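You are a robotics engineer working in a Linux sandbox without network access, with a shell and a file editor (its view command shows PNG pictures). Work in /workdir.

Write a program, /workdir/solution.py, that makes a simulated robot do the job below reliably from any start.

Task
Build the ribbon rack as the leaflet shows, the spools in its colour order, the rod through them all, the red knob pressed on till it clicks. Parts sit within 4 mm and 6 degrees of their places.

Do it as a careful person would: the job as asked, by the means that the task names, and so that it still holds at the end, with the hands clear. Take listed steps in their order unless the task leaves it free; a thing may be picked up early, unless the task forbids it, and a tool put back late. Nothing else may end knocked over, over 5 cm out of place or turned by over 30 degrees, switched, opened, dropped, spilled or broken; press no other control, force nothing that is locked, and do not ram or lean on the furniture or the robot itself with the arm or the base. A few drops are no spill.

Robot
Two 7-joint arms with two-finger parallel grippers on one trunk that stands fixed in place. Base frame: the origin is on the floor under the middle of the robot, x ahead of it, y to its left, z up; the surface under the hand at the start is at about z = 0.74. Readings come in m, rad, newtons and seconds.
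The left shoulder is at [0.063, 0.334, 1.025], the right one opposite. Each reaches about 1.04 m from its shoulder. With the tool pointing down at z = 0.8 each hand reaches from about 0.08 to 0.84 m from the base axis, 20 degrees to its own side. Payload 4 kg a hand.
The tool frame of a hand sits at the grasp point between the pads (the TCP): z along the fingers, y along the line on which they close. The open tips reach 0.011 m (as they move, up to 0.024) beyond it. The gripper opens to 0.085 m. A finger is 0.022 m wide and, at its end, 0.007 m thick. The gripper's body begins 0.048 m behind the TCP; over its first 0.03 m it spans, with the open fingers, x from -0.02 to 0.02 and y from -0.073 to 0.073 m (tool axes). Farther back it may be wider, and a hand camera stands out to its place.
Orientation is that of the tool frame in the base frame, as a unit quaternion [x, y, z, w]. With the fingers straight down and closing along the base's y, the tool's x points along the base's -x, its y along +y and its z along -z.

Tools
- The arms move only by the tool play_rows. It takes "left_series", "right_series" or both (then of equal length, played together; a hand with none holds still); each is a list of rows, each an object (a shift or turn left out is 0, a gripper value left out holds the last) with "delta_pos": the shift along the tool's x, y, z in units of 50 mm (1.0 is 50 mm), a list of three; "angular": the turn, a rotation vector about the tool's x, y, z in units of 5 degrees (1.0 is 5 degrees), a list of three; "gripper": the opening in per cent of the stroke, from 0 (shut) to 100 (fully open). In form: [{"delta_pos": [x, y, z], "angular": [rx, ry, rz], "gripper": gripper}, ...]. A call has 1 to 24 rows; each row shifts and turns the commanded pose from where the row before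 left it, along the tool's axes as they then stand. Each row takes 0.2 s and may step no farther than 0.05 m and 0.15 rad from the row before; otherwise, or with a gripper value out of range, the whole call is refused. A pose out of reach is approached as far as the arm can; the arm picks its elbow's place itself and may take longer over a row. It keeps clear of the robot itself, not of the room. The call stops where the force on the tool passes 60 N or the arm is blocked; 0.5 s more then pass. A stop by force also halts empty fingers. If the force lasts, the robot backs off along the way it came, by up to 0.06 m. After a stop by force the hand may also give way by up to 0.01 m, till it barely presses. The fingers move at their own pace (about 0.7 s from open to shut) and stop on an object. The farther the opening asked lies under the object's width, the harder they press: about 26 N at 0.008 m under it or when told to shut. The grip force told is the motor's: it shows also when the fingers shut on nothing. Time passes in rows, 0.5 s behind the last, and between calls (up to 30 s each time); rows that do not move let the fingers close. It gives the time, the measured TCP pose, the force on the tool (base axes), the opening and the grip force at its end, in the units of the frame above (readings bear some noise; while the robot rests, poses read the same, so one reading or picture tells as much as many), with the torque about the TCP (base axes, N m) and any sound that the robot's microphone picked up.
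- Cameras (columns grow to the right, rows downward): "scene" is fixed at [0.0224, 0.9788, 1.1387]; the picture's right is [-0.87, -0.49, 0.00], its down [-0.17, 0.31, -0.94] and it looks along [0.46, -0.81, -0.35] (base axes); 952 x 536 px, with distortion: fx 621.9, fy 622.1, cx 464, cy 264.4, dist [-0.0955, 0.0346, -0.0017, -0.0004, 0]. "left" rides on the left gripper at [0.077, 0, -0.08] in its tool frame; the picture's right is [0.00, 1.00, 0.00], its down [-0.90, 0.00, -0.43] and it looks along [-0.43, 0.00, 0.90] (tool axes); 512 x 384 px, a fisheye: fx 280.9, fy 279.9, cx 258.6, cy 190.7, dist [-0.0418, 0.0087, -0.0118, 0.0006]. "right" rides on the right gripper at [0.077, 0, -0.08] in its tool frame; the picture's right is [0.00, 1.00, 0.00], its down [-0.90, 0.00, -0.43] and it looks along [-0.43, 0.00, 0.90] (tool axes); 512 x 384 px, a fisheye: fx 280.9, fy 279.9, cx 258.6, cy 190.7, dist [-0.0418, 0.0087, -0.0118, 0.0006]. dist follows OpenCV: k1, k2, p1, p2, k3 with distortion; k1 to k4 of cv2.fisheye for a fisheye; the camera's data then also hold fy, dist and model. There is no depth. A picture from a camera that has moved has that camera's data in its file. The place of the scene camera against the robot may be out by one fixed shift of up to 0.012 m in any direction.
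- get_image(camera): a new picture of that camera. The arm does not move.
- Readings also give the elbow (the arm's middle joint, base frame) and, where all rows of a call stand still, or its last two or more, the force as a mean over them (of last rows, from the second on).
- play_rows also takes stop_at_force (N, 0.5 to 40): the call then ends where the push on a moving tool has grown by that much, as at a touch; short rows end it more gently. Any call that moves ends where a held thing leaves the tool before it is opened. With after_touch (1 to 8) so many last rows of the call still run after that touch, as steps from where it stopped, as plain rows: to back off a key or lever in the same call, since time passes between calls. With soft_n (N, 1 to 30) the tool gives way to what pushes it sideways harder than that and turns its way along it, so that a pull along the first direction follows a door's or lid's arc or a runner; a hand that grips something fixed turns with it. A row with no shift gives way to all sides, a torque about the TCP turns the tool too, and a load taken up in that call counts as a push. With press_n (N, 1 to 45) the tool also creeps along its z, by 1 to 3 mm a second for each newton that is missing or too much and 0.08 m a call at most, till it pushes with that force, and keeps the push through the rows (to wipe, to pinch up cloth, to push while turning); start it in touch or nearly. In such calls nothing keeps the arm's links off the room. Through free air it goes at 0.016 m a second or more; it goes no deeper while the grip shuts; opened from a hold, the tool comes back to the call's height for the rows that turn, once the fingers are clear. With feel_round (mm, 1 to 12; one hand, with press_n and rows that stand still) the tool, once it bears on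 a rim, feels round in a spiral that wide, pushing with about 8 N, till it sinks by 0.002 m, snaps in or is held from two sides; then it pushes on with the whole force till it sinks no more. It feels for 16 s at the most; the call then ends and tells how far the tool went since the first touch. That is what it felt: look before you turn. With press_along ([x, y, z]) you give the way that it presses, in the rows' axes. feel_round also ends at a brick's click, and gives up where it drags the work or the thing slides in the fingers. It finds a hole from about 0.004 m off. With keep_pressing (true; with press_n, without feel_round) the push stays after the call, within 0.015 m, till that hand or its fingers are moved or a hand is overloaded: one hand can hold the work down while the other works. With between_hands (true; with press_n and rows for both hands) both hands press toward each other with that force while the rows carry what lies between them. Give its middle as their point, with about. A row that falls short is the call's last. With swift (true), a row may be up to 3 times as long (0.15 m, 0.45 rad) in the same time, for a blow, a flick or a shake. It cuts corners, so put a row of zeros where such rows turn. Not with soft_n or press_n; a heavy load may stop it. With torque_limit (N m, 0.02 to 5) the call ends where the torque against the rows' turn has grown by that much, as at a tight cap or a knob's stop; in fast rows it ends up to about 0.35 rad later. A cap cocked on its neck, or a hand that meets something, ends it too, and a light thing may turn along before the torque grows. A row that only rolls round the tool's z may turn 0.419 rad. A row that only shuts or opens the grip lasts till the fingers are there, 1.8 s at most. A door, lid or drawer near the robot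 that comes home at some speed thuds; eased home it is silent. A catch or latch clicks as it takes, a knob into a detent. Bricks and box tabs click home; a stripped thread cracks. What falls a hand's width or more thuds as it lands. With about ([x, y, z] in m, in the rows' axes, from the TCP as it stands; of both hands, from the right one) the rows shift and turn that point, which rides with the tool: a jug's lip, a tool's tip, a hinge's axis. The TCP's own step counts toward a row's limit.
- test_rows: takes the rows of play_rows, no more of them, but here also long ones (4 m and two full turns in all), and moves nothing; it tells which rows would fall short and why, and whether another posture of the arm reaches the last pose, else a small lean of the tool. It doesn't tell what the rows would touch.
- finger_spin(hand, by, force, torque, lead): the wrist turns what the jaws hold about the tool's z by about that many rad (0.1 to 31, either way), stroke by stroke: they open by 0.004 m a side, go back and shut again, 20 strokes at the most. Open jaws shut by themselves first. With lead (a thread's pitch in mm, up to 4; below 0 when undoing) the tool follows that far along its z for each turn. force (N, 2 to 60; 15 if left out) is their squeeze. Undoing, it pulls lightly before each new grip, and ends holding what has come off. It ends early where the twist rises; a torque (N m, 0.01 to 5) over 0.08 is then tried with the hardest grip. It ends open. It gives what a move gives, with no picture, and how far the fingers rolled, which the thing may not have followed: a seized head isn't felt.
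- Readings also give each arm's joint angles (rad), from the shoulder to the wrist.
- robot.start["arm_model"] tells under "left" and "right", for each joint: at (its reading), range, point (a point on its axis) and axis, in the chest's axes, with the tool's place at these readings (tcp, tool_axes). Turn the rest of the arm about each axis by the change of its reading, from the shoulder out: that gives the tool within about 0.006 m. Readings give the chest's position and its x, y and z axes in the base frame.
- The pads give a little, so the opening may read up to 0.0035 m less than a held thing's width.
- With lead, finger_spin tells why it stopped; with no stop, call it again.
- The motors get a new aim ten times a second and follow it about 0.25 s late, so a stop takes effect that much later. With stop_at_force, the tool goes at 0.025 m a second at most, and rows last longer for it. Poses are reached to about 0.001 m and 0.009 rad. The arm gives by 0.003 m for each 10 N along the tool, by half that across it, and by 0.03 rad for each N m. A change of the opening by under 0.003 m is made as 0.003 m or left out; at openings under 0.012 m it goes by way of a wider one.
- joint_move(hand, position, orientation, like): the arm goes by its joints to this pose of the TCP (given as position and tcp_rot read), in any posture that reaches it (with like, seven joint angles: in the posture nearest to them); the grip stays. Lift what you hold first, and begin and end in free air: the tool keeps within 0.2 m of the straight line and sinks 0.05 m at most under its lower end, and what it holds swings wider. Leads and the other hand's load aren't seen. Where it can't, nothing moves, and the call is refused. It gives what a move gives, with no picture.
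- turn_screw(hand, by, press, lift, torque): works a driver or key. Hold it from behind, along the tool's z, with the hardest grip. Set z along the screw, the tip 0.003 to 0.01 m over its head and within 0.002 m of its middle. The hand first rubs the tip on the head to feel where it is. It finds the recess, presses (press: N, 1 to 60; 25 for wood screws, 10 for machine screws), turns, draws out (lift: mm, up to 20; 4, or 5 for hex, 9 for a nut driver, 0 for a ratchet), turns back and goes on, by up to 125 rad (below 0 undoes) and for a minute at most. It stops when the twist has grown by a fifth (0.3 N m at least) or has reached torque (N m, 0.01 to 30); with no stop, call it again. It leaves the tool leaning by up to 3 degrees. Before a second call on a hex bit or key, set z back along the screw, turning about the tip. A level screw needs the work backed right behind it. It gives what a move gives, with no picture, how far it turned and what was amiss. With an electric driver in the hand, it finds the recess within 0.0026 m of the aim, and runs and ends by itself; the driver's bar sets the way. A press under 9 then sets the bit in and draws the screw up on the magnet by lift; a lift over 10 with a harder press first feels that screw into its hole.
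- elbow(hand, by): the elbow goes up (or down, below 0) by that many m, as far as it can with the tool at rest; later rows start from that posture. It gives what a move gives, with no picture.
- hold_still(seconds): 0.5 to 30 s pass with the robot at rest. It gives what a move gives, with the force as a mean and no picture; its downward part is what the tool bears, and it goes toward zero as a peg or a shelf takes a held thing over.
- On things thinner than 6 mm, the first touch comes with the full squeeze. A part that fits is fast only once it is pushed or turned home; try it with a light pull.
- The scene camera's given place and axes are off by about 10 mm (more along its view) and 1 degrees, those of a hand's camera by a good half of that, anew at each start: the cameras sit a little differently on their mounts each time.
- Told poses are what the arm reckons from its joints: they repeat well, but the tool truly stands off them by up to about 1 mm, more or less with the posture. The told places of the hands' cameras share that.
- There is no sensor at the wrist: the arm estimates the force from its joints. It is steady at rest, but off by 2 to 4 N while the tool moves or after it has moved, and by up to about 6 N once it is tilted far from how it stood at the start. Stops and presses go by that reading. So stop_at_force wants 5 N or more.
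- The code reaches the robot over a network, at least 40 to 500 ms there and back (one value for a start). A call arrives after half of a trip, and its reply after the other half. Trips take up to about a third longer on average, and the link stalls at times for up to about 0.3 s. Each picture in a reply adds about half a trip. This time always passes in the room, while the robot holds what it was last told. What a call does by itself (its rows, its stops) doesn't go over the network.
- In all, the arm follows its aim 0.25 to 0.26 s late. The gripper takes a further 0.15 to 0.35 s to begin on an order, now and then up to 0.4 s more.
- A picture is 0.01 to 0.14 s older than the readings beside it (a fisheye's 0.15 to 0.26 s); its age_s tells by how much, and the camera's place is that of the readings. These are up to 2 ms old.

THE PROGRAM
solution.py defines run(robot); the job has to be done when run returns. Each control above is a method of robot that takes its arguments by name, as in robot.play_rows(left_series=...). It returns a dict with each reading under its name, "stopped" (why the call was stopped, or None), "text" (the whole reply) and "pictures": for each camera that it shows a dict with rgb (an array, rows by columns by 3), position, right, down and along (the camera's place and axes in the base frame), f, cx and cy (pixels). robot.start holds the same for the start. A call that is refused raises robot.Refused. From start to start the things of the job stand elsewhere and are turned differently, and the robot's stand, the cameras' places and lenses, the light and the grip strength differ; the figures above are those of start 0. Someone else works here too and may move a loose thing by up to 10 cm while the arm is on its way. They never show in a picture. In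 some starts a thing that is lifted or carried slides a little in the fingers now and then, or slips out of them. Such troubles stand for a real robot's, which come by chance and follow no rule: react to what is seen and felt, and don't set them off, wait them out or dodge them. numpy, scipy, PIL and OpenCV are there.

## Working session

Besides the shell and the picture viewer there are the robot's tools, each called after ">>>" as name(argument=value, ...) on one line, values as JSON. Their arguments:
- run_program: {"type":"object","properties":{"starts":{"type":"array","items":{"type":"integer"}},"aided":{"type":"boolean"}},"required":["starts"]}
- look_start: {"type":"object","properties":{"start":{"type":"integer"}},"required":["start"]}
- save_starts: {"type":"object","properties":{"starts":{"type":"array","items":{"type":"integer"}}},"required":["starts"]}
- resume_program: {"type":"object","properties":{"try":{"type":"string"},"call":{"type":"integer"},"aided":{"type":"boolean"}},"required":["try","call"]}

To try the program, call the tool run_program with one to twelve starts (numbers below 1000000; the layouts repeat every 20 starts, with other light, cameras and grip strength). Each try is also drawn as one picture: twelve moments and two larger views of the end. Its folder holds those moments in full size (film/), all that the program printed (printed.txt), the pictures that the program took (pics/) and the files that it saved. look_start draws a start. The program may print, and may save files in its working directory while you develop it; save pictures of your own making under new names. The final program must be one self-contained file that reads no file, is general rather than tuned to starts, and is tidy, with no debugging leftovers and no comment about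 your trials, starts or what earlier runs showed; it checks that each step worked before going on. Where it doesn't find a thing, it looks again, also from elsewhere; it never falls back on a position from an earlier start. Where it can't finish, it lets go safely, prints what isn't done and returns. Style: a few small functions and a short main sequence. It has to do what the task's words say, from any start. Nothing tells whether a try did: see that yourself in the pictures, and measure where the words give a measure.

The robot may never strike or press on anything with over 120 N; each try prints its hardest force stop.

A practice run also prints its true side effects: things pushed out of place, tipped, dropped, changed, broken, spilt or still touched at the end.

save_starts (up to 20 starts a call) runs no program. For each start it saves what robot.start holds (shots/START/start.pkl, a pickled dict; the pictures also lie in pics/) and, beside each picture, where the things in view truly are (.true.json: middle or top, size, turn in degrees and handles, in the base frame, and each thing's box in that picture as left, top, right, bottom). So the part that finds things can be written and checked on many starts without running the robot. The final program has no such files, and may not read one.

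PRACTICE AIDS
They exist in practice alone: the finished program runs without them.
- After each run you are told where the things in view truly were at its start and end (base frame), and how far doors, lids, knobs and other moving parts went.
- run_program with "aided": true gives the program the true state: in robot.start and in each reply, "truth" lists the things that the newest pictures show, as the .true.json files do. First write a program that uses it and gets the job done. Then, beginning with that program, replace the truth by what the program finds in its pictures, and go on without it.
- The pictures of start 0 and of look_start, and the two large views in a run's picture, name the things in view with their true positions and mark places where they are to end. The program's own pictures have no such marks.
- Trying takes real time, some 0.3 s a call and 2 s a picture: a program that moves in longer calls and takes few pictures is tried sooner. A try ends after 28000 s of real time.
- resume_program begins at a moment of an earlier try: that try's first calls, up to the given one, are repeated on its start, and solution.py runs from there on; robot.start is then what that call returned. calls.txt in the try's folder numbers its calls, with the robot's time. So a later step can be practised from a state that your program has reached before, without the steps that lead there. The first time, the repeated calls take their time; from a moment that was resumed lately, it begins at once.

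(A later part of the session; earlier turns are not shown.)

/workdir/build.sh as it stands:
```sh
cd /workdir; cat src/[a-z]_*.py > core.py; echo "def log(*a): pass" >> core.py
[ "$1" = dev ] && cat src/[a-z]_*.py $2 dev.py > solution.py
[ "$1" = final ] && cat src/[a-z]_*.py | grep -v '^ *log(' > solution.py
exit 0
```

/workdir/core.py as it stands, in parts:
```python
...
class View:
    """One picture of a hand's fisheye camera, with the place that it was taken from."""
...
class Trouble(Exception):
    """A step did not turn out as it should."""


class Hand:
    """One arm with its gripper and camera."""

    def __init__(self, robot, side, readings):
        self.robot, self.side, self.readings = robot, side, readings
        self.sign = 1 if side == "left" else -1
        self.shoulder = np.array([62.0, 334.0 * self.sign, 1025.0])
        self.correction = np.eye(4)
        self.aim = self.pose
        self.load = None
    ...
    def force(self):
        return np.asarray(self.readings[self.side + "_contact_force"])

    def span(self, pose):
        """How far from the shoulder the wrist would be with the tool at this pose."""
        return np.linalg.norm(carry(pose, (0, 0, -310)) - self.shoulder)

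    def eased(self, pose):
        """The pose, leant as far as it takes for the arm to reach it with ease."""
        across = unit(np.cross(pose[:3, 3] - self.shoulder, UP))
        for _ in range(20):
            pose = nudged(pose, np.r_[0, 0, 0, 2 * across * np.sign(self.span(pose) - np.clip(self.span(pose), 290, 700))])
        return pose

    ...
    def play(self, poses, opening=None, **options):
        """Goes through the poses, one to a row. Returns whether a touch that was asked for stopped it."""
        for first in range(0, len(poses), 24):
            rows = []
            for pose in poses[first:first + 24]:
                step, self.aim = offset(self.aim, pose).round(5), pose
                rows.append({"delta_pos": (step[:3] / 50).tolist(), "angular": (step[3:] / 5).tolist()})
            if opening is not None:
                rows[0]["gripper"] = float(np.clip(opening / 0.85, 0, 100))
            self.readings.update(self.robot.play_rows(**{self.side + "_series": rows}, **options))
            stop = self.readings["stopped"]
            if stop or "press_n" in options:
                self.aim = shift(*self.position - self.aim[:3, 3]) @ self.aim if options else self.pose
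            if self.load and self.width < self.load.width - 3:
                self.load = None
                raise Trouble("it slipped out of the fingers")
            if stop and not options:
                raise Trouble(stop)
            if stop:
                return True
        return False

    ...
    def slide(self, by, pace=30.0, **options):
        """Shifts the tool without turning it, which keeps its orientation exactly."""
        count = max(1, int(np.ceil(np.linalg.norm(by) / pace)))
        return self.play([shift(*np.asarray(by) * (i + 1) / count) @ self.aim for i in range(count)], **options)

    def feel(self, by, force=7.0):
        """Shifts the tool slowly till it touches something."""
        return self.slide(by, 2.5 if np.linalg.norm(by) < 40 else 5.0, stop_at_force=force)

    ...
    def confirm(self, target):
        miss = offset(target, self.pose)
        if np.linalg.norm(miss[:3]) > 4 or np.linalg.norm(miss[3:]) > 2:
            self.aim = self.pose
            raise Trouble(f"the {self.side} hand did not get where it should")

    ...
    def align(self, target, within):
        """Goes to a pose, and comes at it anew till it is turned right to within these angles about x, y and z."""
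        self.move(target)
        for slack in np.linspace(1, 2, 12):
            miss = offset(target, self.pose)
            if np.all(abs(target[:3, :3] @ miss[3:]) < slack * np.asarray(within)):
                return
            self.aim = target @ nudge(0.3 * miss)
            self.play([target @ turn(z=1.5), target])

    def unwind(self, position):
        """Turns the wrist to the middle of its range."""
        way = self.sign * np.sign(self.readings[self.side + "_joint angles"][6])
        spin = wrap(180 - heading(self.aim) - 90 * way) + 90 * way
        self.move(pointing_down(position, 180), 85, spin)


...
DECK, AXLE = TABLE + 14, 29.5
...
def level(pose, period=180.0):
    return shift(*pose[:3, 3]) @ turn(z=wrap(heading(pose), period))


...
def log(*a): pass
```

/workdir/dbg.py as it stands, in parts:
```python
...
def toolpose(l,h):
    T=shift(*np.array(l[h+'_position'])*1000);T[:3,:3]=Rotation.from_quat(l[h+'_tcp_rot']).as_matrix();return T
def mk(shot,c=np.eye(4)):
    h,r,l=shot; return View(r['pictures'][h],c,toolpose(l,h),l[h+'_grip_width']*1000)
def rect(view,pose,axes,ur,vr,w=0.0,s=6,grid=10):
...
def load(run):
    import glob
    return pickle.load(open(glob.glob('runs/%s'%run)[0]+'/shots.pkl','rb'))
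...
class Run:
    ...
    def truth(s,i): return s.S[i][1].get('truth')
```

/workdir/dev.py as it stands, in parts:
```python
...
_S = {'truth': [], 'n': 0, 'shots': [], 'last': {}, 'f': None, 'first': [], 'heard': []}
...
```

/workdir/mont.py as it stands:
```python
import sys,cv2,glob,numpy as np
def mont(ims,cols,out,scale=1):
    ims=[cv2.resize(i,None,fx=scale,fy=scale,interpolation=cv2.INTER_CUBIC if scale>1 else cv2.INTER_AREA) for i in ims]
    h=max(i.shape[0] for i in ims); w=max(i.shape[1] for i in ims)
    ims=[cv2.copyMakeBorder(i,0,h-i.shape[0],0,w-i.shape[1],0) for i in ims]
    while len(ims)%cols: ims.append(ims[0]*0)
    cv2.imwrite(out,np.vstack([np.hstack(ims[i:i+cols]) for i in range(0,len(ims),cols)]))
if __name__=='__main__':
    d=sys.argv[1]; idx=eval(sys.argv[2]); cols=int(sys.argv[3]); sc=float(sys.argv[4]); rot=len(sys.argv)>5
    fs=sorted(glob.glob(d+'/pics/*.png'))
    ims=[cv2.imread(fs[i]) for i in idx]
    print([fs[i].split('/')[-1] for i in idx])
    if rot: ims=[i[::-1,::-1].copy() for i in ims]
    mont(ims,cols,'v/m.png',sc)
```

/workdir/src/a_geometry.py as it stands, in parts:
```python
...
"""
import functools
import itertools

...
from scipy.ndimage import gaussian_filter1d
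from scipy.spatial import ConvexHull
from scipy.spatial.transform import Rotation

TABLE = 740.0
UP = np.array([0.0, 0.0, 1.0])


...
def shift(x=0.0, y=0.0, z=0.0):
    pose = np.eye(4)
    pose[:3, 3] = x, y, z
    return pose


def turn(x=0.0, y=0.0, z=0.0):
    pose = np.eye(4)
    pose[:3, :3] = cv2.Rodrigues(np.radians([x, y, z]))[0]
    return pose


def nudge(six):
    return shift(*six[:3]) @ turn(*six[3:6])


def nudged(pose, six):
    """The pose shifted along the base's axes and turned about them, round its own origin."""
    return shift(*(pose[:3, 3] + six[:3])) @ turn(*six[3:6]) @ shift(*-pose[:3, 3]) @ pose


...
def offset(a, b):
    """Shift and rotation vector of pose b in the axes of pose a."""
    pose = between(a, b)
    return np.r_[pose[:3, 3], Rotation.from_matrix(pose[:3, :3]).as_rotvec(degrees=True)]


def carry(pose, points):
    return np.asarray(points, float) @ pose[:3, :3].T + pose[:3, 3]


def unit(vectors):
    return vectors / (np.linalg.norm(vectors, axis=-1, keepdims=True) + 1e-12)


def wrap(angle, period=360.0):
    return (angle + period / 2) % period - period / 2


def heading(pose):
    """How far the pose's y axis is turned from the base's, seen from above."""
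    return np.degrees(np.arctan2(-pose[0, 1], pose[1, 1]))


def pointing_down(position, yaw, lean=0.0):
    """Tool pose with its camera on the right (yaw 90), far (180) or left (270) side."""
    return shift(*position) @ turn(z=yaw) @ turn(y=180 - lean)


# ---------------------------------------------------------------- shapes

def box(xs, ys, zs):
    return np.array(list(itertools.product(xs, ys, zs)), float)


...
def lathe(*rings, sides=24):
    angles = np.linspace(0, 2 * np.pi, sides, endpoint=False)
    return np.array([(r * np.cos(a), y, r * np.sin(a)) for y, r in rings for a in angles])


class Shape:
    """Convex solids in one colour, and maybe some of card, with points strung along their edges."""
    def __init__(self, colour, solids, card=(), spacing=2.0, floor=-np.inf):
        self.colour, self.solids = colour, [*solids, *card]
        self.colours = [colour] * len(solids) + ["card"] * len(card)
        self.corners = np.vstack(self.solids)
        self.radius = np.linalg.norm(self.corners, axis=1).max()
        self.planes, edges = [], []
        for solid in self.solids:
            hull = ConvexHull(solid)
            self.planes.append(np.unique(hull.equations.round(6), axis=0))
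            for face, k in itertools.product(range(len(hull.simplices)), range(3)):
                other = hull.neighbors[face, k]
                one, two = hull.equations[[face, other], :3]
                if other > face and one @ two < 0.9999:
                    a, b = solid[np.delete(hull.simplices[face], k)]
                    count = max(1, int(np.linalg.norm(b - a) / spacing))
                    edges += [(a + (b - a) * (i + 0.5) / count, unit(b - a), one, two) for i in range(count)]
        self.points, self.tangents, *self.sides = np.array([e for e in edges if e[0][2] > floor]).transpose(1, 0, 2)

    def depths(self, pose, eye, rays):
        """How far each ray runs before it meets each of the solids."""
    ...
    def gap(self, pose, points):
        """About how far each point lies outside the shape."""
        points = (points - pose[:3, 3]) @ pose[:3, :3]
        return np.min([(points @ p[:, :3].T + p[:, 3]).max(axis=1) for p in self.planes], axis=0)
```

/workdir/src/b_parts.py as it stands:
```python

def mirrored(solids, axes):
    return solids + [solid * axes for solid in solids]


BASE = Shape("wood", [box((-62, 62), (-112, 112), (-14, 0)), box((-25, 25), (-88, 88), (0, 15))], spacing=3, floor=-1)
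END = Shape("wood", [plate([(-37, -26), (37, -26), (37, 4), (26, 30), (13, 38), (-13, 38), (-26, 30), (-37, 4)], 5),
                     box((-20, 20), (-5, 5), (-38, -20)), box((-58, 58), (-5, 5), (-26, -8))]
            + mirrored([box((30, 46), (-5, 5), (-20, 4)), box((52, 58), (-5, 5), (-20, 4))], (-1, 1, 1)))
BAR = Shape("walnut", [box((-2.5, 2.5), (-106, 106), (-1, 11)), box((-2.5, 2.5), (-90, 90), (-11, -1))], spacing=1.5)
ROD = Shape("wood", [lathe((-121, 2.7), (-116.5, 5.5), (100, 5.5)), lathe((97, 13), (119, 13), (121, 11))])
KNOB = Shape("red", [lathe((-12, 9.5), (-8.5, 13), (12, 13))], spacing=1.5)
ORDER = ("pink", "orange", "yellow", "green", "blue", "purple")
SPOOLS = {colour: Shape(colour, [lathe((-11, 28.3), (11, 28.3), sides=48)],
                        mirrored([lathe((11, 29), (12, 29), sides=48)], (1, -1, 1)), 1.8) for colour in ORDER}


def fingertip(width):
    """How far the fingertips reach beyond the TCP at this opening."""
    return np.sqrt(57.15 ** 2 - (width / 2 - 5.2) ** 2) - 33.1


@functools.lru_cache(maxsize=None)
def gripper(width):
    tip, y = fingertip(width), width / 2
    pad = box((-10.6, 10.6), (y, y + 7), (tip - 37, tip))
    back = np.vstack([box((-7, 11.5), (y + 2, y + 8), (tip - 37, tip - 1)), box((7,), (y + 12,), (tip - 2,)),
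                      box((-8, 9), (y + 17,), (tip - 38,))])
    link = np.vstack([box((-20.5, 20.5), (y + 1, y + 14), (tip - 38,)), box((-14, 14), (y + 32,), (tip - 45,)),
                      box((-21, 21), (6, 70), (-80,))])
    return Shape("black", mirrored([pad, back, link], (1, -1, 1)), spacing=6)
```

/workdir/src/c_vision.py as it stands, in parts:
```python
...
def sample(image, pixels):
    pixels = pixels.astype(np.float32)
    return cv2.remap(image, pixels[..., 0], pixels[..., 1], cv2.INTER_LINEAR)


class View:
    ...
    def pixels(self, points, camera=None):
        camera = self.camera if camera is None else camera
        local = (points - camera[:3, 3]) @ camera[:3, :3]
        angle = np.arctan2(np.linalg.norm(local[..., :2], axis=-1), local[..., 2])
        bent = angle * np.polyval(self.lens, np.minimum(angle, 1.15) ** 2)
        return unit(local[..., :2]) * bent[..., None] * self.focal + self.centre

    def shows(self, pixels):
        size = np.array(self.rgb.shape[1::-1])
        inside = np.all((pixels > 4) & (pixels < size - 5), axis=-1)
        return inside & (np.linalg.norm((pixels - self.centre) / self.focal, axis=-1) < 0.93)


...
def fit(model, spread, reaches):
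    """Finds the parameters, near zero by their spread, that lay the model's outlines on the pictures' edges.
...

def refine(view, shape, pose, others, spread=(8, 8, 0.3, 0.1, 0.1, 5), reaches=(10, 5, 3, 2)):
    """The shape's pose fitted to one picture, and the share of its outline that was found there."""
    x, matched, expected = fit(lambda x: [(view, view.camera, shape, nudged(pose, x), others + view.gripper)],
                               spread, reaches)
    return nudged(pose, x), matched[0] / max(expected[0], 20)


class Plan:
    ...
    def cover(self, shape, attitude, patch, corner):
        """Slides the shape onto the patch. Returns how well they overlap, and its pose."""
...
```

View /workdir/v/m.png

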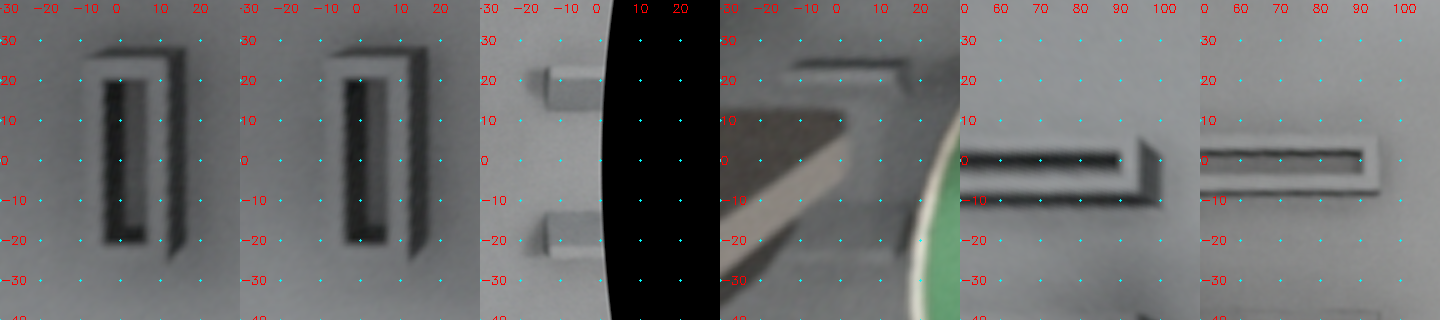

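```bash
cd /workdir && cp -r src src_v1 && python - <<'E'
p='src/a_geometry.py'; s=open(p).read()
s=s.replace('''

# ---------------------------------------------------------------- shapes
''','''

def stance(tool):
    """A tool pose's tilt from straight down, as a rotation vector, and its yaw."""
    tilt = unit(np.cross(-UP, tool[:3, 2])) * np.degrees(np.arccos(np.clip(-tool[2, 2], -1, 1)))
    return tilt, heading(turn(*-tilt) @ tool)


# ---------------------------------------------------------------- shapes
''')
open(p,'w').write(s)
E
cat > src/d_hand.py <<'E'


# ---------------------------------------------------------------- moving

class Trouble(Exception):
    """A step did not turn out as it should."""


class Hand:
    """One arm with its gripper and camera."""

    def __init__(self, robot, side, readings):
        self.robot, self.side, self.readings = robot, side, readings
        self.sign = 1 if side == "left" else -1
        self.shoulder = np.array([62.0, 334.0 * self.sign, 1025.0])
        self.correction = np.eye(4)
        self.aim = self.pose
        self.load = None

    @property
    def pose(self):
        pose = shift(*1000 * np.asarray(self.readings[self.side + "_position"]))
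        pose[:3, :3] = Rotation.from_quat(self.readings[self.side + "_tcp_rot"]).as_matrix()
        return pose

    @property
    def position(self):
        return self.pose[:3, 3]

    @property
    def width(self):
        return 1000 * self.readings[self.side + "_grip_width"]

    @property
    def force(self):
        return np.asarray(self.readings[self.side + "_contact_force"])

    def span(self, tool):
        """How far from the shoulder the wrist would be with the tool at this pose."""
        return np.linalg.norm(carry(tool, (0, 0, -310)) - self.shoulder)

    def bearing(self, tool):
        return np.degrees(np.arctan2(*(tool[:3, 3] - self.shoulder)[1::-1]))

    def twist(self, tool):
        """About how far the wrist would be turned from the middle of its range."""
        return wrap(stance(tool)[1] - self.bearing(tool) - 180)

    def reaches(self, tool):
        return 250 < self.span(tool) < 720 and abs(self.twist(tool)) < 150

    def eased(self, tool):
        """The pose, leant as far as it takes for the arm to reach it with ease."""
        across = unit(np.cross(tool[:3, 3] - self.shoulder, UP))
        for _ in range(20):
            excess = self.span(tool) - np.clip(self.span(tool), 290, 700)
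            tool = nudged(tool, np.r_[0, 0, 0, 2 * across * np.sign(excess)])
        return tool

    def look(self):
        picture = self.robot.get_image(camera=self.side)["pictures"][self.side]
        return View(picture, self.correction, self.pose, self.width)

    def look_from(self, tool):
        self.travel(self.eased(tool))
        return self.look()

    def play(self, poses, opening=None, **options):
        """Goes through the poses, one to a row. Returns whether a touch that was asked for stopped it."""
        for first in range(0, len(poses), 24):
            rows = []
            for pose in poses[first:first + 24]:
                step, self.aim = offset(self.aim, pose).round(5), pose
                rows.append({"delta_pos": (step[:3] / 50).tolist(), "angular": (step[3:] / 5).tolist()})
            if opening is not None:
                rows[0]["gripper"] = float(np.clip(opening / 0.85, 0, 100))
            self.readings.update(self.robot.play_rows(**{self.side + "_series": rows}, **options))
            stop = self.readings["stopped"] or ""
            if stop or "press_n" in options:
                self.aim = self.pose if "measured one" in stop else shift(*self.position - self.aim[:3, 3]) @ self.aim
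            if self.load and (self.width < self.load.grasp.width - 3.5 or "left the tool" in stop):
                self.load.lose(self.position)
                self.grip(self.load.grasp.width + 4)
                raise Trouble("it slipped out of the fingers")
            if stop and not options:
                raise Trouble(stop)
            if stop:
                return True
        return False

    def grip(self, opening):
        self.load = None
        self.play([self.aim], opening)

    def slide(self, by, pace=30.0, **options):
        """Shifts the tool without turning it, which keeps its orientation exactly."""
        count = max(1, int(np.ceil(np.linalg.norm(by) / pace)))
        return self.play([shift(*np.asarray(by) * (i + 1) / count) @ self.aim for i in range(count)], **options)

    def feel(self, by, force=7.0):
        """Shifts the tool slowly till it touches something."""
        return self.slide(by, 2.5 if np.linalg.norm(by) < 40 else 5.0, stop_at_force=force)

    def settle(self, position, within=0.3):
        for slack in np.linspace(1, 2, 6):
            miss = position - self.position
            if np.linalg.norm(miss) < slack * within:
                return
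            self.slide(miss * (1 if np.linalg.norm(miss) > 1 else 0.7), 15)
            if np.linalg.norm(position - self.position) > 4:
                raise Trouble(f"the {self.side} hand is held up")

    def move(self, target, opening=None, extra_turn=0.0):
        """Goes straight to a pose. The wrist turns the way that keeps it clear of its stops."""
        for extra in (extra_turn, 0.0):
            self.aim = shift(*self.position - self.aim[:3, 3]) @ self.aim
            start, end = (np.r_[t[:3, 3], stance(t)[0], self.bearing(t) + 180 + self.twist(t)] for t in (self.aim, target))
            start[6] -= extra
            way, tilt, spin = map(np.linalg.norm, np.split(end - start, [3, 6]))
            steps = np.linspace(start, end, int(max(way / (25 if self.load else 40), (tilt + spin) / 8)) + 2)[1:]
            self.play([shift(*s[:3]) @ turn(*s[3:6]) @ pointing_down((0, 0, 0), s[6]) for s in steps], opening)
            miss = offset(target, self.pose)
            if np.linalg.norm(miss[:3]) < 3 and np.linalg.norm(miss[3:]) < 2:
                return
        raise Trouble(f"the {self.side} hand did not get where it should")

    def cruising(self, tool):
        """The pose, raised till the hand and its load clear everything on the table."""
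        under = carry(tool @ self.load.grip, self.load.shape.corners) if self.load else carry(tool, [(0, 0, 24)])
        return shift(z=max(0, CLEAR - min(under[:, 2].min(), carry(tool, WRIST.corners)[:, 2].min()))) @ tool

    def rise(self):
        height = self.cruising(self.pose)[2, 3] - self.position[2]
        if height > 3:
            self.slide(height * UP, 20)

    def travel(self, target):
        """Goes over everything on the table to this pose, or to a point above it. Empty fingers open."""
        if np.linalg.norm(offset(self.cruising(target), self.pose)) > 3 or not self.load and self.width < 80:
            self.rise()
            self.move(self.cruising(target), None if self.load else 85)

    def align(self, target, within):
        """Goes to a pose, and comes at it anew till it is turned right to within these angles about x, y and z."""
        self.move(target)
        for slack in np.linspace(1, 2, 12):
            miss = offset(target, self.pose)
            if np.all(abs(target[:3, :3] @ miss[3:]) < slack * np.asarray(within)):
                return
            self.aim = target @ nudge(0.3 * miss)
            self.play([target @ turn(z=1.5), target])

    def unwind(self, position):
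        """Turns the wrist to the middle of its range, going by its joint's own reading."""
        twist = -self.sign * np.degrees(self.readings[self.side + "_joint angles"][6])
        self.move(pointing_down(position, 180), 85, 360 * round((self.twist(self.aim) - twist) / 360))
E
python - <<'E'
import pickle,numpy as np,sys
sys.path.insert(0,'.')
from dbg import *
for k in range(20):
    s=pickle.load(open('shots/%d/start.pkl'%k,'rb')); o=[]
    for h,sg in (('left',1),('right',-1)):
        T=toolpose(s,h); d=T[:3,3]-(62,334*sg,1025); tw=wrap(heading(T)-np.degrees(np.arctan2(d[1],d[0]))-180)
        q=-sg*np.degrees(s[h+'_joint angles'][6]); o+=[round(tw),round(q),round((tw-q)/360,2),'|']
    print(*o,end='   ')
E
```

```text
172 139 0.09 | 149 140 0.03 |   -161 -147 -0.04 | 157 141 0.05 |   -151 -138 -0.04 | 171 134 0.1 |   -169 -140 -0.08 | 156 140 0.04 |   -154 -140 -0.04 | 170 142 0.08 |   -163 -149 -0.04 | 170 140 0.08 |   -158 -145 -0.04 | 166 139 0.07 |   -161 -135 -0.07 | 171 142 0.08 |   -160 -145 -0.04 | 170 137 0.09 |   -147 -141 -0.02 | -179 -156 -0.06 |   -156 -147 -0.03 | 153 142 0.03 |   -153 -144 -0.03 | 173 141 0.09 |   -165 -152 -0.04 | 151 144 0.02 |   -162 -143 -0.05 | 157 145 0.03 |   -152 -144 -0.02 | 172 133 0.11 |   -158 -154 -0.01 | 156 144 0.03 |   -146 -140 -0.02 | 180 -152 0.92 |   -150 -144 -0.02 | 174 144 0.08 |   -156 -142 -0.04 | 176 137 0.11 |   -150 -142 -0.02 | 156 144 0.03 |   
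```

```bash
cd /workdir && python - <<'E'
p='src/a_geometry.py'; s=open(p).read()
s=s.replace("import functools\n","import collections\nimport functools\n")
s=s.replace("from scipy.spatial import ConvexHull","from scipy.optimize import minimize\nfrom scipy.spatial import ConvexHull")
s=s.replace("TABLE = 740.0\n","TABLE = 740.0\nBOARD, DECK, CLEAR = TABLE + 4.5, TABLE + 14, TABLE + 100\n")
s=s.replace("        self.corners = np.vstack(self.solids)\n","        self.corners, self.middles = np.vstack(self.solids), np.array([s.mean(axis=0) for s in self.solids])\n")
s=s.replace('''def pointing_down(''','''def level(pose, period=360.0):
    return shift(*pose[:3, 3]) @ turn(z=wrap(heading(pose), period))


def pointing_down(''')
s+='''

def clearance(shape, pose, other, other_pose):
    """About how near two shapes come to each other."""
    near = shape.gap(pose, other_pose[None, :3, 3])[0] - other.radius
    if near > 5:
        return near
    return min(shape.gap(pose, carry(other_pose, other.points[::3])).min(),
               other.gap(other_pose, carry(pose, shape.points)).min())
'''
open(p,'w').write(s)

p='src/b_parts.py'; s=open(p).read()
s=s.replace('''

def mirrored''','''

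# ---------------------------------------------------------------- the kit and the gripper

def mirrored''',1)
s=s.replace('''ORDER = ("pink", "orange", "yellow", "green", "blue", "purple")
SPOOLS = {colour: Shape(colour, [lathe((-11, 28.3), (11, 28.3), sides=48)],
                        mirrored([lathe((11, 29), (12, 29), sides=48)], (1, -1, 1)), 1.8) for colour in ORDER}
''','''ORDER = ("pink", "orange", "yellow", "green", "blue", "purple")
SPOOLS = {colour: Shape(colour, [lathe((-11, 28.3), (11, 28.3), sides=48)],
                        mirrored([lathe((11, 29), (12, 29), sides=48)], (1, -1, 1)), 1.8) for colour in ORDER}
SPARE = Shape("card", [lathe((-12, 29), (12, 29), sides=48)], spacing=1.8)
''')
s+='''

@functools.lru_cache(maxsize=None)
def whole_hand(width):
    wrist = carry(turn(x=90), lathe((-200, 42), (-78, 42), sides=12))
    palm, camera = box((-20, 20), (-38, 38), (-80, -48)), box((30, 98), (-22, 22), (-115, -70))
    return Shape("black", gripper(width).solids + [wrist, palm, camera], spacing=6)


Grasp = collections.namedtuple("Grasp", "pose width")


def pinch(point, yaw, width, depth, lean=0.0):
    """A grasp from above whose fingertips reach this far past the point."""
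    return Grasp(pointing_down(point, yaw, lean) @ shift(z=depth - fingertip(width)), width)


def across(points, width, depth, facing=0, rolls=(0,)):
    """Grasps from either face, with one finger on the top edge and one on the bottom edge."""
    return [Grasp(shift(*point) @ turn(z=facing) @ turn(x=side + roll) @ pinch((0, 0, 0), yaw, width, depth, lean).pose, width)
            for point, side, roll, yaw, lean in itertools.product(points, (90, -90), rolls, (0, 180), (0, -20, 20))]


# twins: turns that leave a part as it is; rests: how it can lie; holder: what it is stored in;
# holds: grasps in which it can be fitted; lifts: grasps for when it has fallen over.
Kind = collections.namedtuple("Kind", "round twins rests holder holds lifts")
UPRIGHT, ABOUT_FACE = np.eye(4), turn(z=180)
ROLLS = [turn(y=angle) for angle in range(0, 360, 15)]
KINDS = {
    "end": Kind(False, [UPRIGHT, ABOUT_FACE], [UPRIGHT, turn(x=90)], box((-26, 26), (-11, 11), (-39.5, -26)),
                [pinch((0, 0, 38), 180, 10, 33)], across([(49, 0, -11)], 30, 8, 0, (0, -15, 15))),
    "spool": Kind(True, ROLLS + [ABOUT_FACE], [UPRIGHT, turn(x=90)], box((-24, 24), (-13, 13), (-30.5, -22)),
                  [pinch((0, 0, 0), 270, 58, 17, lean) for lean in (0, -10, -20, -30)], across([(0, 0, 0)], 58, 7)),
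    "bar": Kind(False, [UPRIGHT, ABOUT_FACE], [UPRIGHT, turn(y=90)], box((-7, 7), (-95, 95), (-12.5, -3)),
                [pinch((0, 16, 11), 270, 5, 14)], across([(0, y, 0) for y in (-70, -45, 72)], 22, 6, 90, (0, -15, 15))),
    "rod": Kind(True, [UPRIGHT], [UPRIGHT], box((-8, 8), (-80, 80), (-19.5, -15)),
                [pinch((0, 113, 0), 270, 26, 10, 20)], [pinch((0, 25, 0), yaw, 11, 7) for yaw in (90, 270)]),
    "knob": Kind(True, ROLLS, [UPRIGHT, turn(x=90), turn(x=-90)], box((-14, 14), (-8, 8), (-20.5, -10)),
                 [pinch((0, -3, 0), 270, 26, 4.5, lean) for lean in (-5, -20)], across([(0, 0, 0)], 26, 3)),
}
'''
open(p,'w').write(s)

p='src/c_vision.py'; s=open(p).read()
i=s.index('def refine(')
s=s[:i]+'''def refine(views, shape, pose, others, spread, reaches):
    """The shape's pose fitted to the pictures, and the share of its outline that was found in them."""
    x, matched, expected = fit(lambda x: [(v, v.camera, shape, nudged(pose, x), others + v.gripper) for v in views],
                               spread, reaches)
    return nudged(pose, x), matched.sum() / max(expected.sum(), 20)


class Plan:
    """What no known thing accounts for of one colour in a picture, laid out over the table at one pixel to the mm."""
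    SIZE = 600

    def __init__(self, view, spot, colour, others):
        self.eye, self.origin = view.camera[:3, 3], np.r_[np.asarray(spot[:2]) - self.SIZE / 2, DECK]
        ys, xs = np.indices((self.SIZE, self.SIZE), np.float32)[:, ::4, ::4]
        points = self.origin + np.dstack([xs + 1.5, ys + 1.5, 0 * xs])
        (fingers, tool), pixels = view.gripper[0], view.pixels(points)
        free = np.isinf(fingers.depths(tool, self.eye, unit(points.reshape(-1, 3) - self.eye))).all(axis=0)
        hidden = np.kron(~(view.shows(pixels) & free.reshape(xs.shape)), np.ones((4, 4), np.uint8))
        known, covered = (sum((self.shadow(shape, pose, True) for shape, pose in others if (colour in shape.colours) == same), hidden)
                          for same in (True, False))
        known = cv2.dilate(known, np.ones((7, 7))) > 0
        self.mask = (sample(view.mask(colour), cv2.resize(pixels, known.shape)) > 0.5) & ~known
        self.worth = np.where(self.mask, 1, np.where(known | (covered > 0), 0, -1)).astype(np.int8)

    def shadow(self, shape, pose, whole=False):
        image = np.zeros((self.SIZE, self.SIZE), np.uint8)
        for i in np.argsort(-np.linalg.norm(carry(pose, shape.middles) - self.eye, axis=1)):
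            rays = carry(pose, shape.solids[i]) - self.eye
            flat = self.eye - self.origin + rays * (DECK - self.eye[2]) / np.minimum(rays[:, 2:], -5)
            cv2.fillConvexPoly(image, cv2.convexHull(np.int32(8 * flat[:, :2])), int(whole or shape.colours[i] == shape.colour), shift=3)
        return image

    def gain(self, shape, pose):
        """How much of the colour the shape would cover here, less what else it would cover."""
        shadow = self.shadow(shape, pose)
        return cv2.mean(self.worth, shadow)[0] * cv2.countNonZero(shadow)

    def patches(self):
        mask = cv2.morphologyEx(np.uint8(self.mask), cv2.MORPH_OPEN, np.ones((3, 3)))
        count, labels, stats, _ = cv2.connectedComponentsWithStats(cv2.morphologyEx(mask, cv2.MORPH_CLOSE, np.ones((7, 7))))
        return [spread_of(np.uint8(labels == i)) for i in np.argsort(-stats[:, 4])[1:6] if stats[i, 4] > 150]

    def guesses(self, shape, rests, middle, length):
        """Poses in which the shape would lie over a patch."""
        for rest, yaw in itertools.product(rests, np.arange(0, 360, 90 if shape.radius > 100 else 20)):
            place = self.origin[:2] + middle
            for _ in range(3):
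                pose = shift(*place, BOARD - carry(rest, shape.corners)[:, 2].min()) @ turn(z=length + yaw) @ rest
                place = place + 0.9 * (middle - spread_of(self.shadow(shape, pose))[0]).clip(-60, 60)
            yield from (shift(*(self.eye - pose[:3, 3]) * share) @ pose for share in (0, 0.08, 0.16))


def spread_of(patch):
    """The middle of a patch and the direction of its length."""
    x, y, width, height = cv2.boundingRect(patch)
    m = cv2.moments(patch[y:y + height + 1, x:x + width + 1], True)
    angle = np.degrees(np.arctan2(2 * m["mu11"], m["mu20"] - m["mu02"])) / 2
    return np.array([m["m10"], m["m01"]]) / max(m["m00"], 1) + (x, y), angle


def search(views, spot, shape, rests, others, guesses=()):
    """The pose in which the shape best fits the pictures, and the share of its outline that was found there."""
    plans = [Plan(view, spot, shape.colour, others) for view in views]
    arms = [np.linalg.norm(np.delete(shape.corners, axis, 1), axis=1).max() for axis in range(3)]
    simplex = np.vstack([np.zeros(6), np.diag(np.r_[5, 5, 5, np.degrees(6 / np.array(arms))])])

    def loss(x, pose):
        return -sum(plan.gain(shape, pose @ nudge(x)) for plan in plans)

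    guesses = guesses or [pose for plan in plans for patch in plan.patches() for pose in plan.guesses(shape, rests, *patch)]
    best, least = None, -150
    for guess in sorted(guesses, key=functools.partial(loss, np.zeros(6)))[:6]:
        result = minimize(loss, np.zeros(6), (guess,), "Nelder-Mead", options={"initial_simplex": simplex, "maxfev": 150})
        if result.fun < least:
            best, least = guess @ nudge(result.x), result.fun
    return (None, 0) if best is None else refine(views, shape, best, others, (3, 3, 3, 5, 5, 5), (4, 3, 2, 2))
'''
open(p,'w').write(s)
E
cat > src/e_task.py <<'E'


# ---------------------------------------------------------------- knowing where things are

class Part:
    def __init__(self, name, shape, hand, place):
        self.name, self.shape, self.hand, self.place = name, shape, hand, place
        self.kind = KINDS[name.split()[-1]]
        self.pose = self.near = self.holder = self.grasp = self.grip = None
        self.done, self.failures = False, 0

    def lose(self, near):
        self.pose, self.near, self.done = None, near, False


class Bench:
    """The two hands, the base and the parts."""

    def __init__(self, robot):
        readings = dict(robot.start)
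        self.hands = self.left, self.right = left, right = Hand(robot, "left", readings), Hand(robot, "right", readings)
        self.base = shift(490, 80, DECK)
        self.ends = [Part(f"{side} end", END, left, shift(0, y, 26)) for side, y in (("right", -96), ("left", 96))]
        self.spools = [Part(f"{colour} spool", SPOOLS[colour], right, shift(0, 72.5 - 29 * i, 29.5))
                       for i, colour in enumerate(ORDER)]
        self.bars = [Part(f"{side} bar", BAR, left, shift(x, 0, 19)) for side, x in (("far", 49), ("near", -49))]
        self.rod, self.knob = Part("rod", ROD, left, shift(0, 4, 29.5)), Part("knob", KNOB, right, shift(0, -115, 29.5))
        self.parts = self.ends + self.spools + self.bars + [self.rod, self.knob]

    def other(self, hand):
        return self.right if hand is self.left else self.left

    def bearer(self, part):
        return next((hand for hand in self.hands if hand.load is part), None)

    def where(self, part):
        if self.bearer(part):
            return self.bearer(part).pose @ part.grip
        return self.base @ part.place if part.done else part.pose

    def things(self, *but):
        things = [(p.shape, self.where(p)) for p in self.parts if p not in but and p.pose is not None]
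        return things + ([] if BASE in but else [(BASE, self.base)])

    def park(self, hand, work=None):
        """Takes a hand out of the way of the rack, and of the place where the other one is to work."""
        y = max(hand.sign * self.base[1, 3], -np.inf if work is None else hand.sign * work[1])
        hand.travel(hand.eased(pointing_down((490, hand.sign * (round(y, -1) + 300), TABLE + 250), 180)))

    def rack_model(self, view, camera, base):
        """The wooden pieces of the rack as built so far, in the form that fit() takes."""
        built = [p for p in self.parts if p.done]
        rack = [(BASE, base)] + [(p.shape, base @ p.place) for p in built]
        around = self.things(BASE, *built) + [(gripper(round(h.width)), h.pose) for h in self.hands if h.load] + view.gripper
        return [(view, camera, *piece, rack[:i] + rack[i + 1:] + around)
                for i, piece in enumerate(rack) if piece[0] in (BASE, END, BAR)]


def look_round(bench, spot):
    """Three pictures of a spot on the table, from different sides."""
    hand = bench.left if spot[1] > bench.base[1, 3] else bench.right
    bench.park(bench.other(hand), spot)
    return [hand.look_from(pointing_down((spot[0] + x, spot[1] + hand.sign * y, TABLE + 190), 180))
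            for x, y in ((-45, -110), (60, 20), (-45, 150))]


def calibrate(bench, hand):
    """Finds the base, and from several pictures of it how the hand's camera really sits."""
    views = [hand.look()]
    base = level(search(views, bench.base[:3, 3], BASE, [UPRIGHT], [])[0], 180)
    base[2, 3] = DECK
    bench.base = base
    bench.park(bench.other(hand))
    for yaw, x, y, z in ((180, 0, -70 * hand.sign, 170), (110, -20, -30, 150), (180, -60, 50 * hand.sign, 75), (270, 40, 0, 130), (270, -60, 40, 150)):
        hand.move(hand.eased(pointing_down(base[:3, 3] + (x, y, z), yaw)))
        views.append(hand.look())

    def model(x):
        return [(v, shift(*x[12 + 3 * i:15 + 3 * i]) @ v.told @ nudge(x), BASE, nudged(base, x[6:]), v.gripper)
                for i, v in enumerate(views)]

    x, matched, expected = fit(model, [6, 6, 6, 0.7, 0.7, 0.7, 9, 9, 0.05, 0.05, 0.05, 3] + [0.3] * 3 * len(views),
                               (25, 20, 12, 6, 3, 2, 2))
    log('calib', hand.side, x[:6], matched, expected - matched, nudged(base, x[6:]))
    bench.park(hand)
    if np.any(matched < 0.7 * expected):
        raise Trouble("the pictures of the base do not agree")
    hand.correction, bench.base = nudge(x), level(nudged(base, x[6:]))


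def run(robot): pass
E
sh build.sh; cat > t8.py <<'E'
from dbg import *
import time,glob
for r in sorted(glob.glob('runs/012_*'))[:11]:
    R=Run(r[5:]); 
    for i in (0,7):
        v=mk(R.S[i]); t=time.time(); p,sh=search([v],(490,80),BASE,[UPRIGHT],[])
        b=[t_ for t_ in R.truth(i) if 'base' in t_['name']][0]
        print(r[-7:],i,(p[:3,3]-np.array(b['centre'])*1000).round(),round(wrap(heading(p)-b['yaw']-90,180)),round(np.degrees(np.arccos(p[2,2]))),round(sh,2),round(time.time()-t,1),end=' | ')
    print()
E
python t8.py
```

```text
start11 0 [-7.  8. -7.] -1 1 1.0 0.5 | start11 7 [ 7. -0. -3.] 0 1 0.99 0.5 | 
start12 0 [-6. 10. -1.] 0 1 0.99 0.5 | start12 7 [-18.  -5. -25.] 0 1 0.99 0.5 | 
start13 0 [11.  1.  7.] 0 0 1.0 0.5 | start13 7 [ 3. -2. -5.] 0 1 0.99 0.5 | 
start14 0 [ -7.  16. -13.] -1 2 0.99 0.5 | start14 7 [-1. -9.  6.] 0 1 1.0 0.5 | 
start15 0 [-4.  5.  4.] 0 1 1.0 0.9 | start15 7 [ 3. -8. -5.] 1 1 1.0 0.6 | 
start16 0 [  1.   7. -16.] 0 1 0.99 0.6 | start16 7 [ -5. -15.  -8.] 1 0 1.0 0.6 | 
start17 0 [  0.   5. -12.] 0 1 0.99 0.6 | start17 7 [ -5.  -0. -17.] 0 1 1.0 0.7 | 
start18 0 [-3.  5.  6.] -1 0 1.0 0.8 | start18 7 [ 1. -3.  3.] 0 1 1.0 0.7 | 
start19 0 [-10.   0. -14.] -1 0 1.0 1.1 | start19 7 [-13.   2. -11.] 0 1 1.0 0.8 | 
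_start8 0 [ 8.  8. -4.] 0 1 1.0 0.6 | _start8 7 [ -3. -10.  -4.] 1 1 1.0 0.7 | 
_start9 0 [ 2. 12. -5.] -1 1 1.0 0.7 | _start9 7 [-5.  6. -1.] 0 1 1.0 0.5 | 
```

```bash
cd /workdir && cat > collect.py <<'E'


def run(robot):
    bench = Bench(robot)
    rng = np.random.default_rng(int(robot.start['pictures']['left']['f'] * 1000))
    for hand in (bench.right, bench.left):
        hand.unwind((490, 80 + 290 * hand.sign, TABLE + 320))
    for hand in (bench.right, bench.left):
        for _ in range(3):
            try:
                calibrate(bench, hand); break
            except Trouble: pass
    for hand in bench.hands:
        spot = bench.base[:3, 3] + (-35, 300 * hand.sign, 0)
        look_round(bench, spot); log('ROUND', 'stored', hand.side, spot)
    T = {}
    for s in _S['shots'][-6:]:
        for t in s[1]['truth']: T[(t['name'], tuple(t['centre']))] = t
    T = list(T.values())
    yaw = {h: wrap([t for t in T if n in t['name']][0]['yaw'], 90) for h, n in ((bench.left, 'parts board'), (bench.right, 'spool board'))}
    for part in bench.parts:
        w = part.name.split()
        key = {'end': 'rack end', 'bar': 'guide bar', 'rod': 'spool rod', 'knob': 'knob', 'spool': w[0]}[w[-1]]
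        c = sorted([t for t in T if key in t['name']], key=lambda t: t['centre'][1] if w[-1] == 'end' else -t['centre'][0])
        t = c[w[0] in ('left', 'near')]
        part.pose = shift(*np.array(t['centre']) * 1000) @ turn(z=yaw[part.hand])
        log('STORED', part.name, part.pose)
    for part in bench.parts:
        hand = part.hand
        try:
            g = part.grasp = part.kind.holds[1 if part.shape in SPOOLS.values() else 0]
            bench.park(bench.other(hand))
            hand.travel(part.pose @ g.pose)
            hand.move(shift(z=40) @ part.pose @ g.pose, g.width + 16)
            if hand.feel((part.pose @ g.pose)[:3, 3] - hand.position): raise Trouble('blocked')
            hand.grip(0)
            if abs(hand.width - g.width) > 2:
                hand.grip(g.width + 10); raise Trouble('missed')
            hand.load, part.grip = part, np.linalg.inv(g.pose)
            away = (0, 250, 0) if part is bench.rod else (0, -32, 0) if part is bench.knob else (0, 0, 0)
            target = bench.base @ shift(*away) @ part.place @ g.pose
            if rng.random() < 0.62 or away[1] or (part.shape is BAR and not all(e.done for e in bench.ends)):
                hand.rise()
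                a, b = hand.aim, hand.cruising(target); d = offset(a, b)
                n = int(np.linalg.norm(d[:3]) / 25) + 1; k = rng.integers(0, n)
                rows = [{'delta_pos': (offset(a @ nudge(d * i / n), a @ nudge(d * (i + 1) / n))[:3] / 50).tolist(), 'angular': (d[3:] / n / 5).tolist()} for i in range(min(n, k + 5))]
                rows[k]['gripper'] = (g.width + 10) / 0.85
                hand.readings.update(robot.play_rows(**{hand.side + '_series': rows})); hand.load = None
                hand.aim = a @ nudge(d * len(rows) / n) if not hand.readings['stopped'] else hand.pose
                raise Trouble('dropped')
            hand.travel(target)
            hand.align(shift(z=30) @ target, (.4, .4, .3)); hand.settle(target[:3, 3] + 25 * UP)
            hand.feel(-28 * UP)
            log('down', part.name, hand.position - target[:3, 3])
            if hand.position[2] > target[2, 3] + 4:
                hand.play([hand.aim] * 2, press_n=8, feel_round=3)
                log('felt round', part.name, hand.position - target[:3, 3], hand.readings['stopped'])
            hand.grip(g.width + 7); part.done = True
            log('PLACED', part.name, 'TRUTH')
        except Trouble as t:
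            spot = hand.position
            for _ in range(2):
                try:
                    look_round(bench, spot); log('ROUND', t, part.name, spot); break
                except Trouble as t2: log('TROUBLE', t2)
    for hand in bench.hands:
        try:
            bench.park(bench.other(hand))
            hand.travel(shift(430, 30, TABLE + 180) @ turn(x=-90 * hand.sign) @ pointing_down((0, 0, 0), 180))
            log('present', hand.side, hand.position, np.degrees(hand.readings[hand.side + '_joint angles']), hand.readings[hand.side + '_elbow'])
            o = bench.other(hand)
            for yaw_, lean in ((180, 0), (270, -20), (90, -20)):
                o.look_from(pointing_down((430, 30, TABLE + 300), yaw_, lean))
                log('  owner', yaw_, np.degrees(o.readings[o.side + '_joint angles']))
            bench.park(o); bench.park(hand)
        except Trouble as t: log('TROUBLE', t, hand.readings['text'][-300:])
    log('VERDICT')
E
python - <<'E'
p='/workdir/src/e_task.py'; s=open(p).read()
s=s.replace('''    base = level(search(views, bench.base[:3, 3], BASE, [UPRIGHT], [])[0], 180)
    base[2, 3] = DECK
    bench.base = base
''','''    bench.base = base = spot_base(bench, views[0])
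''')
s=s.replace('''def calibrate(''','''def spot_base(bench, view):
    """Where the base roughly is, by one picture."""
    pose, _ = search([view], bench.base[:3, 3], BASE, [UPRIGHT], bench.things(BASE, *(p for p in bench.parts if p.done)))
    if pose is None:
        raise Trouble("the base is nowhere to be seen")
    sight = pose[:3, 3] - view.camera[:3, 3]
    return level(shift(*sight * (DECK - pose[2, 3]) / sight[2]) @ pose, 180)


def calibrate(''')
open(p,'w').write(s)
E
sh build.sh dev collect.py
```

```text
(no output)
```

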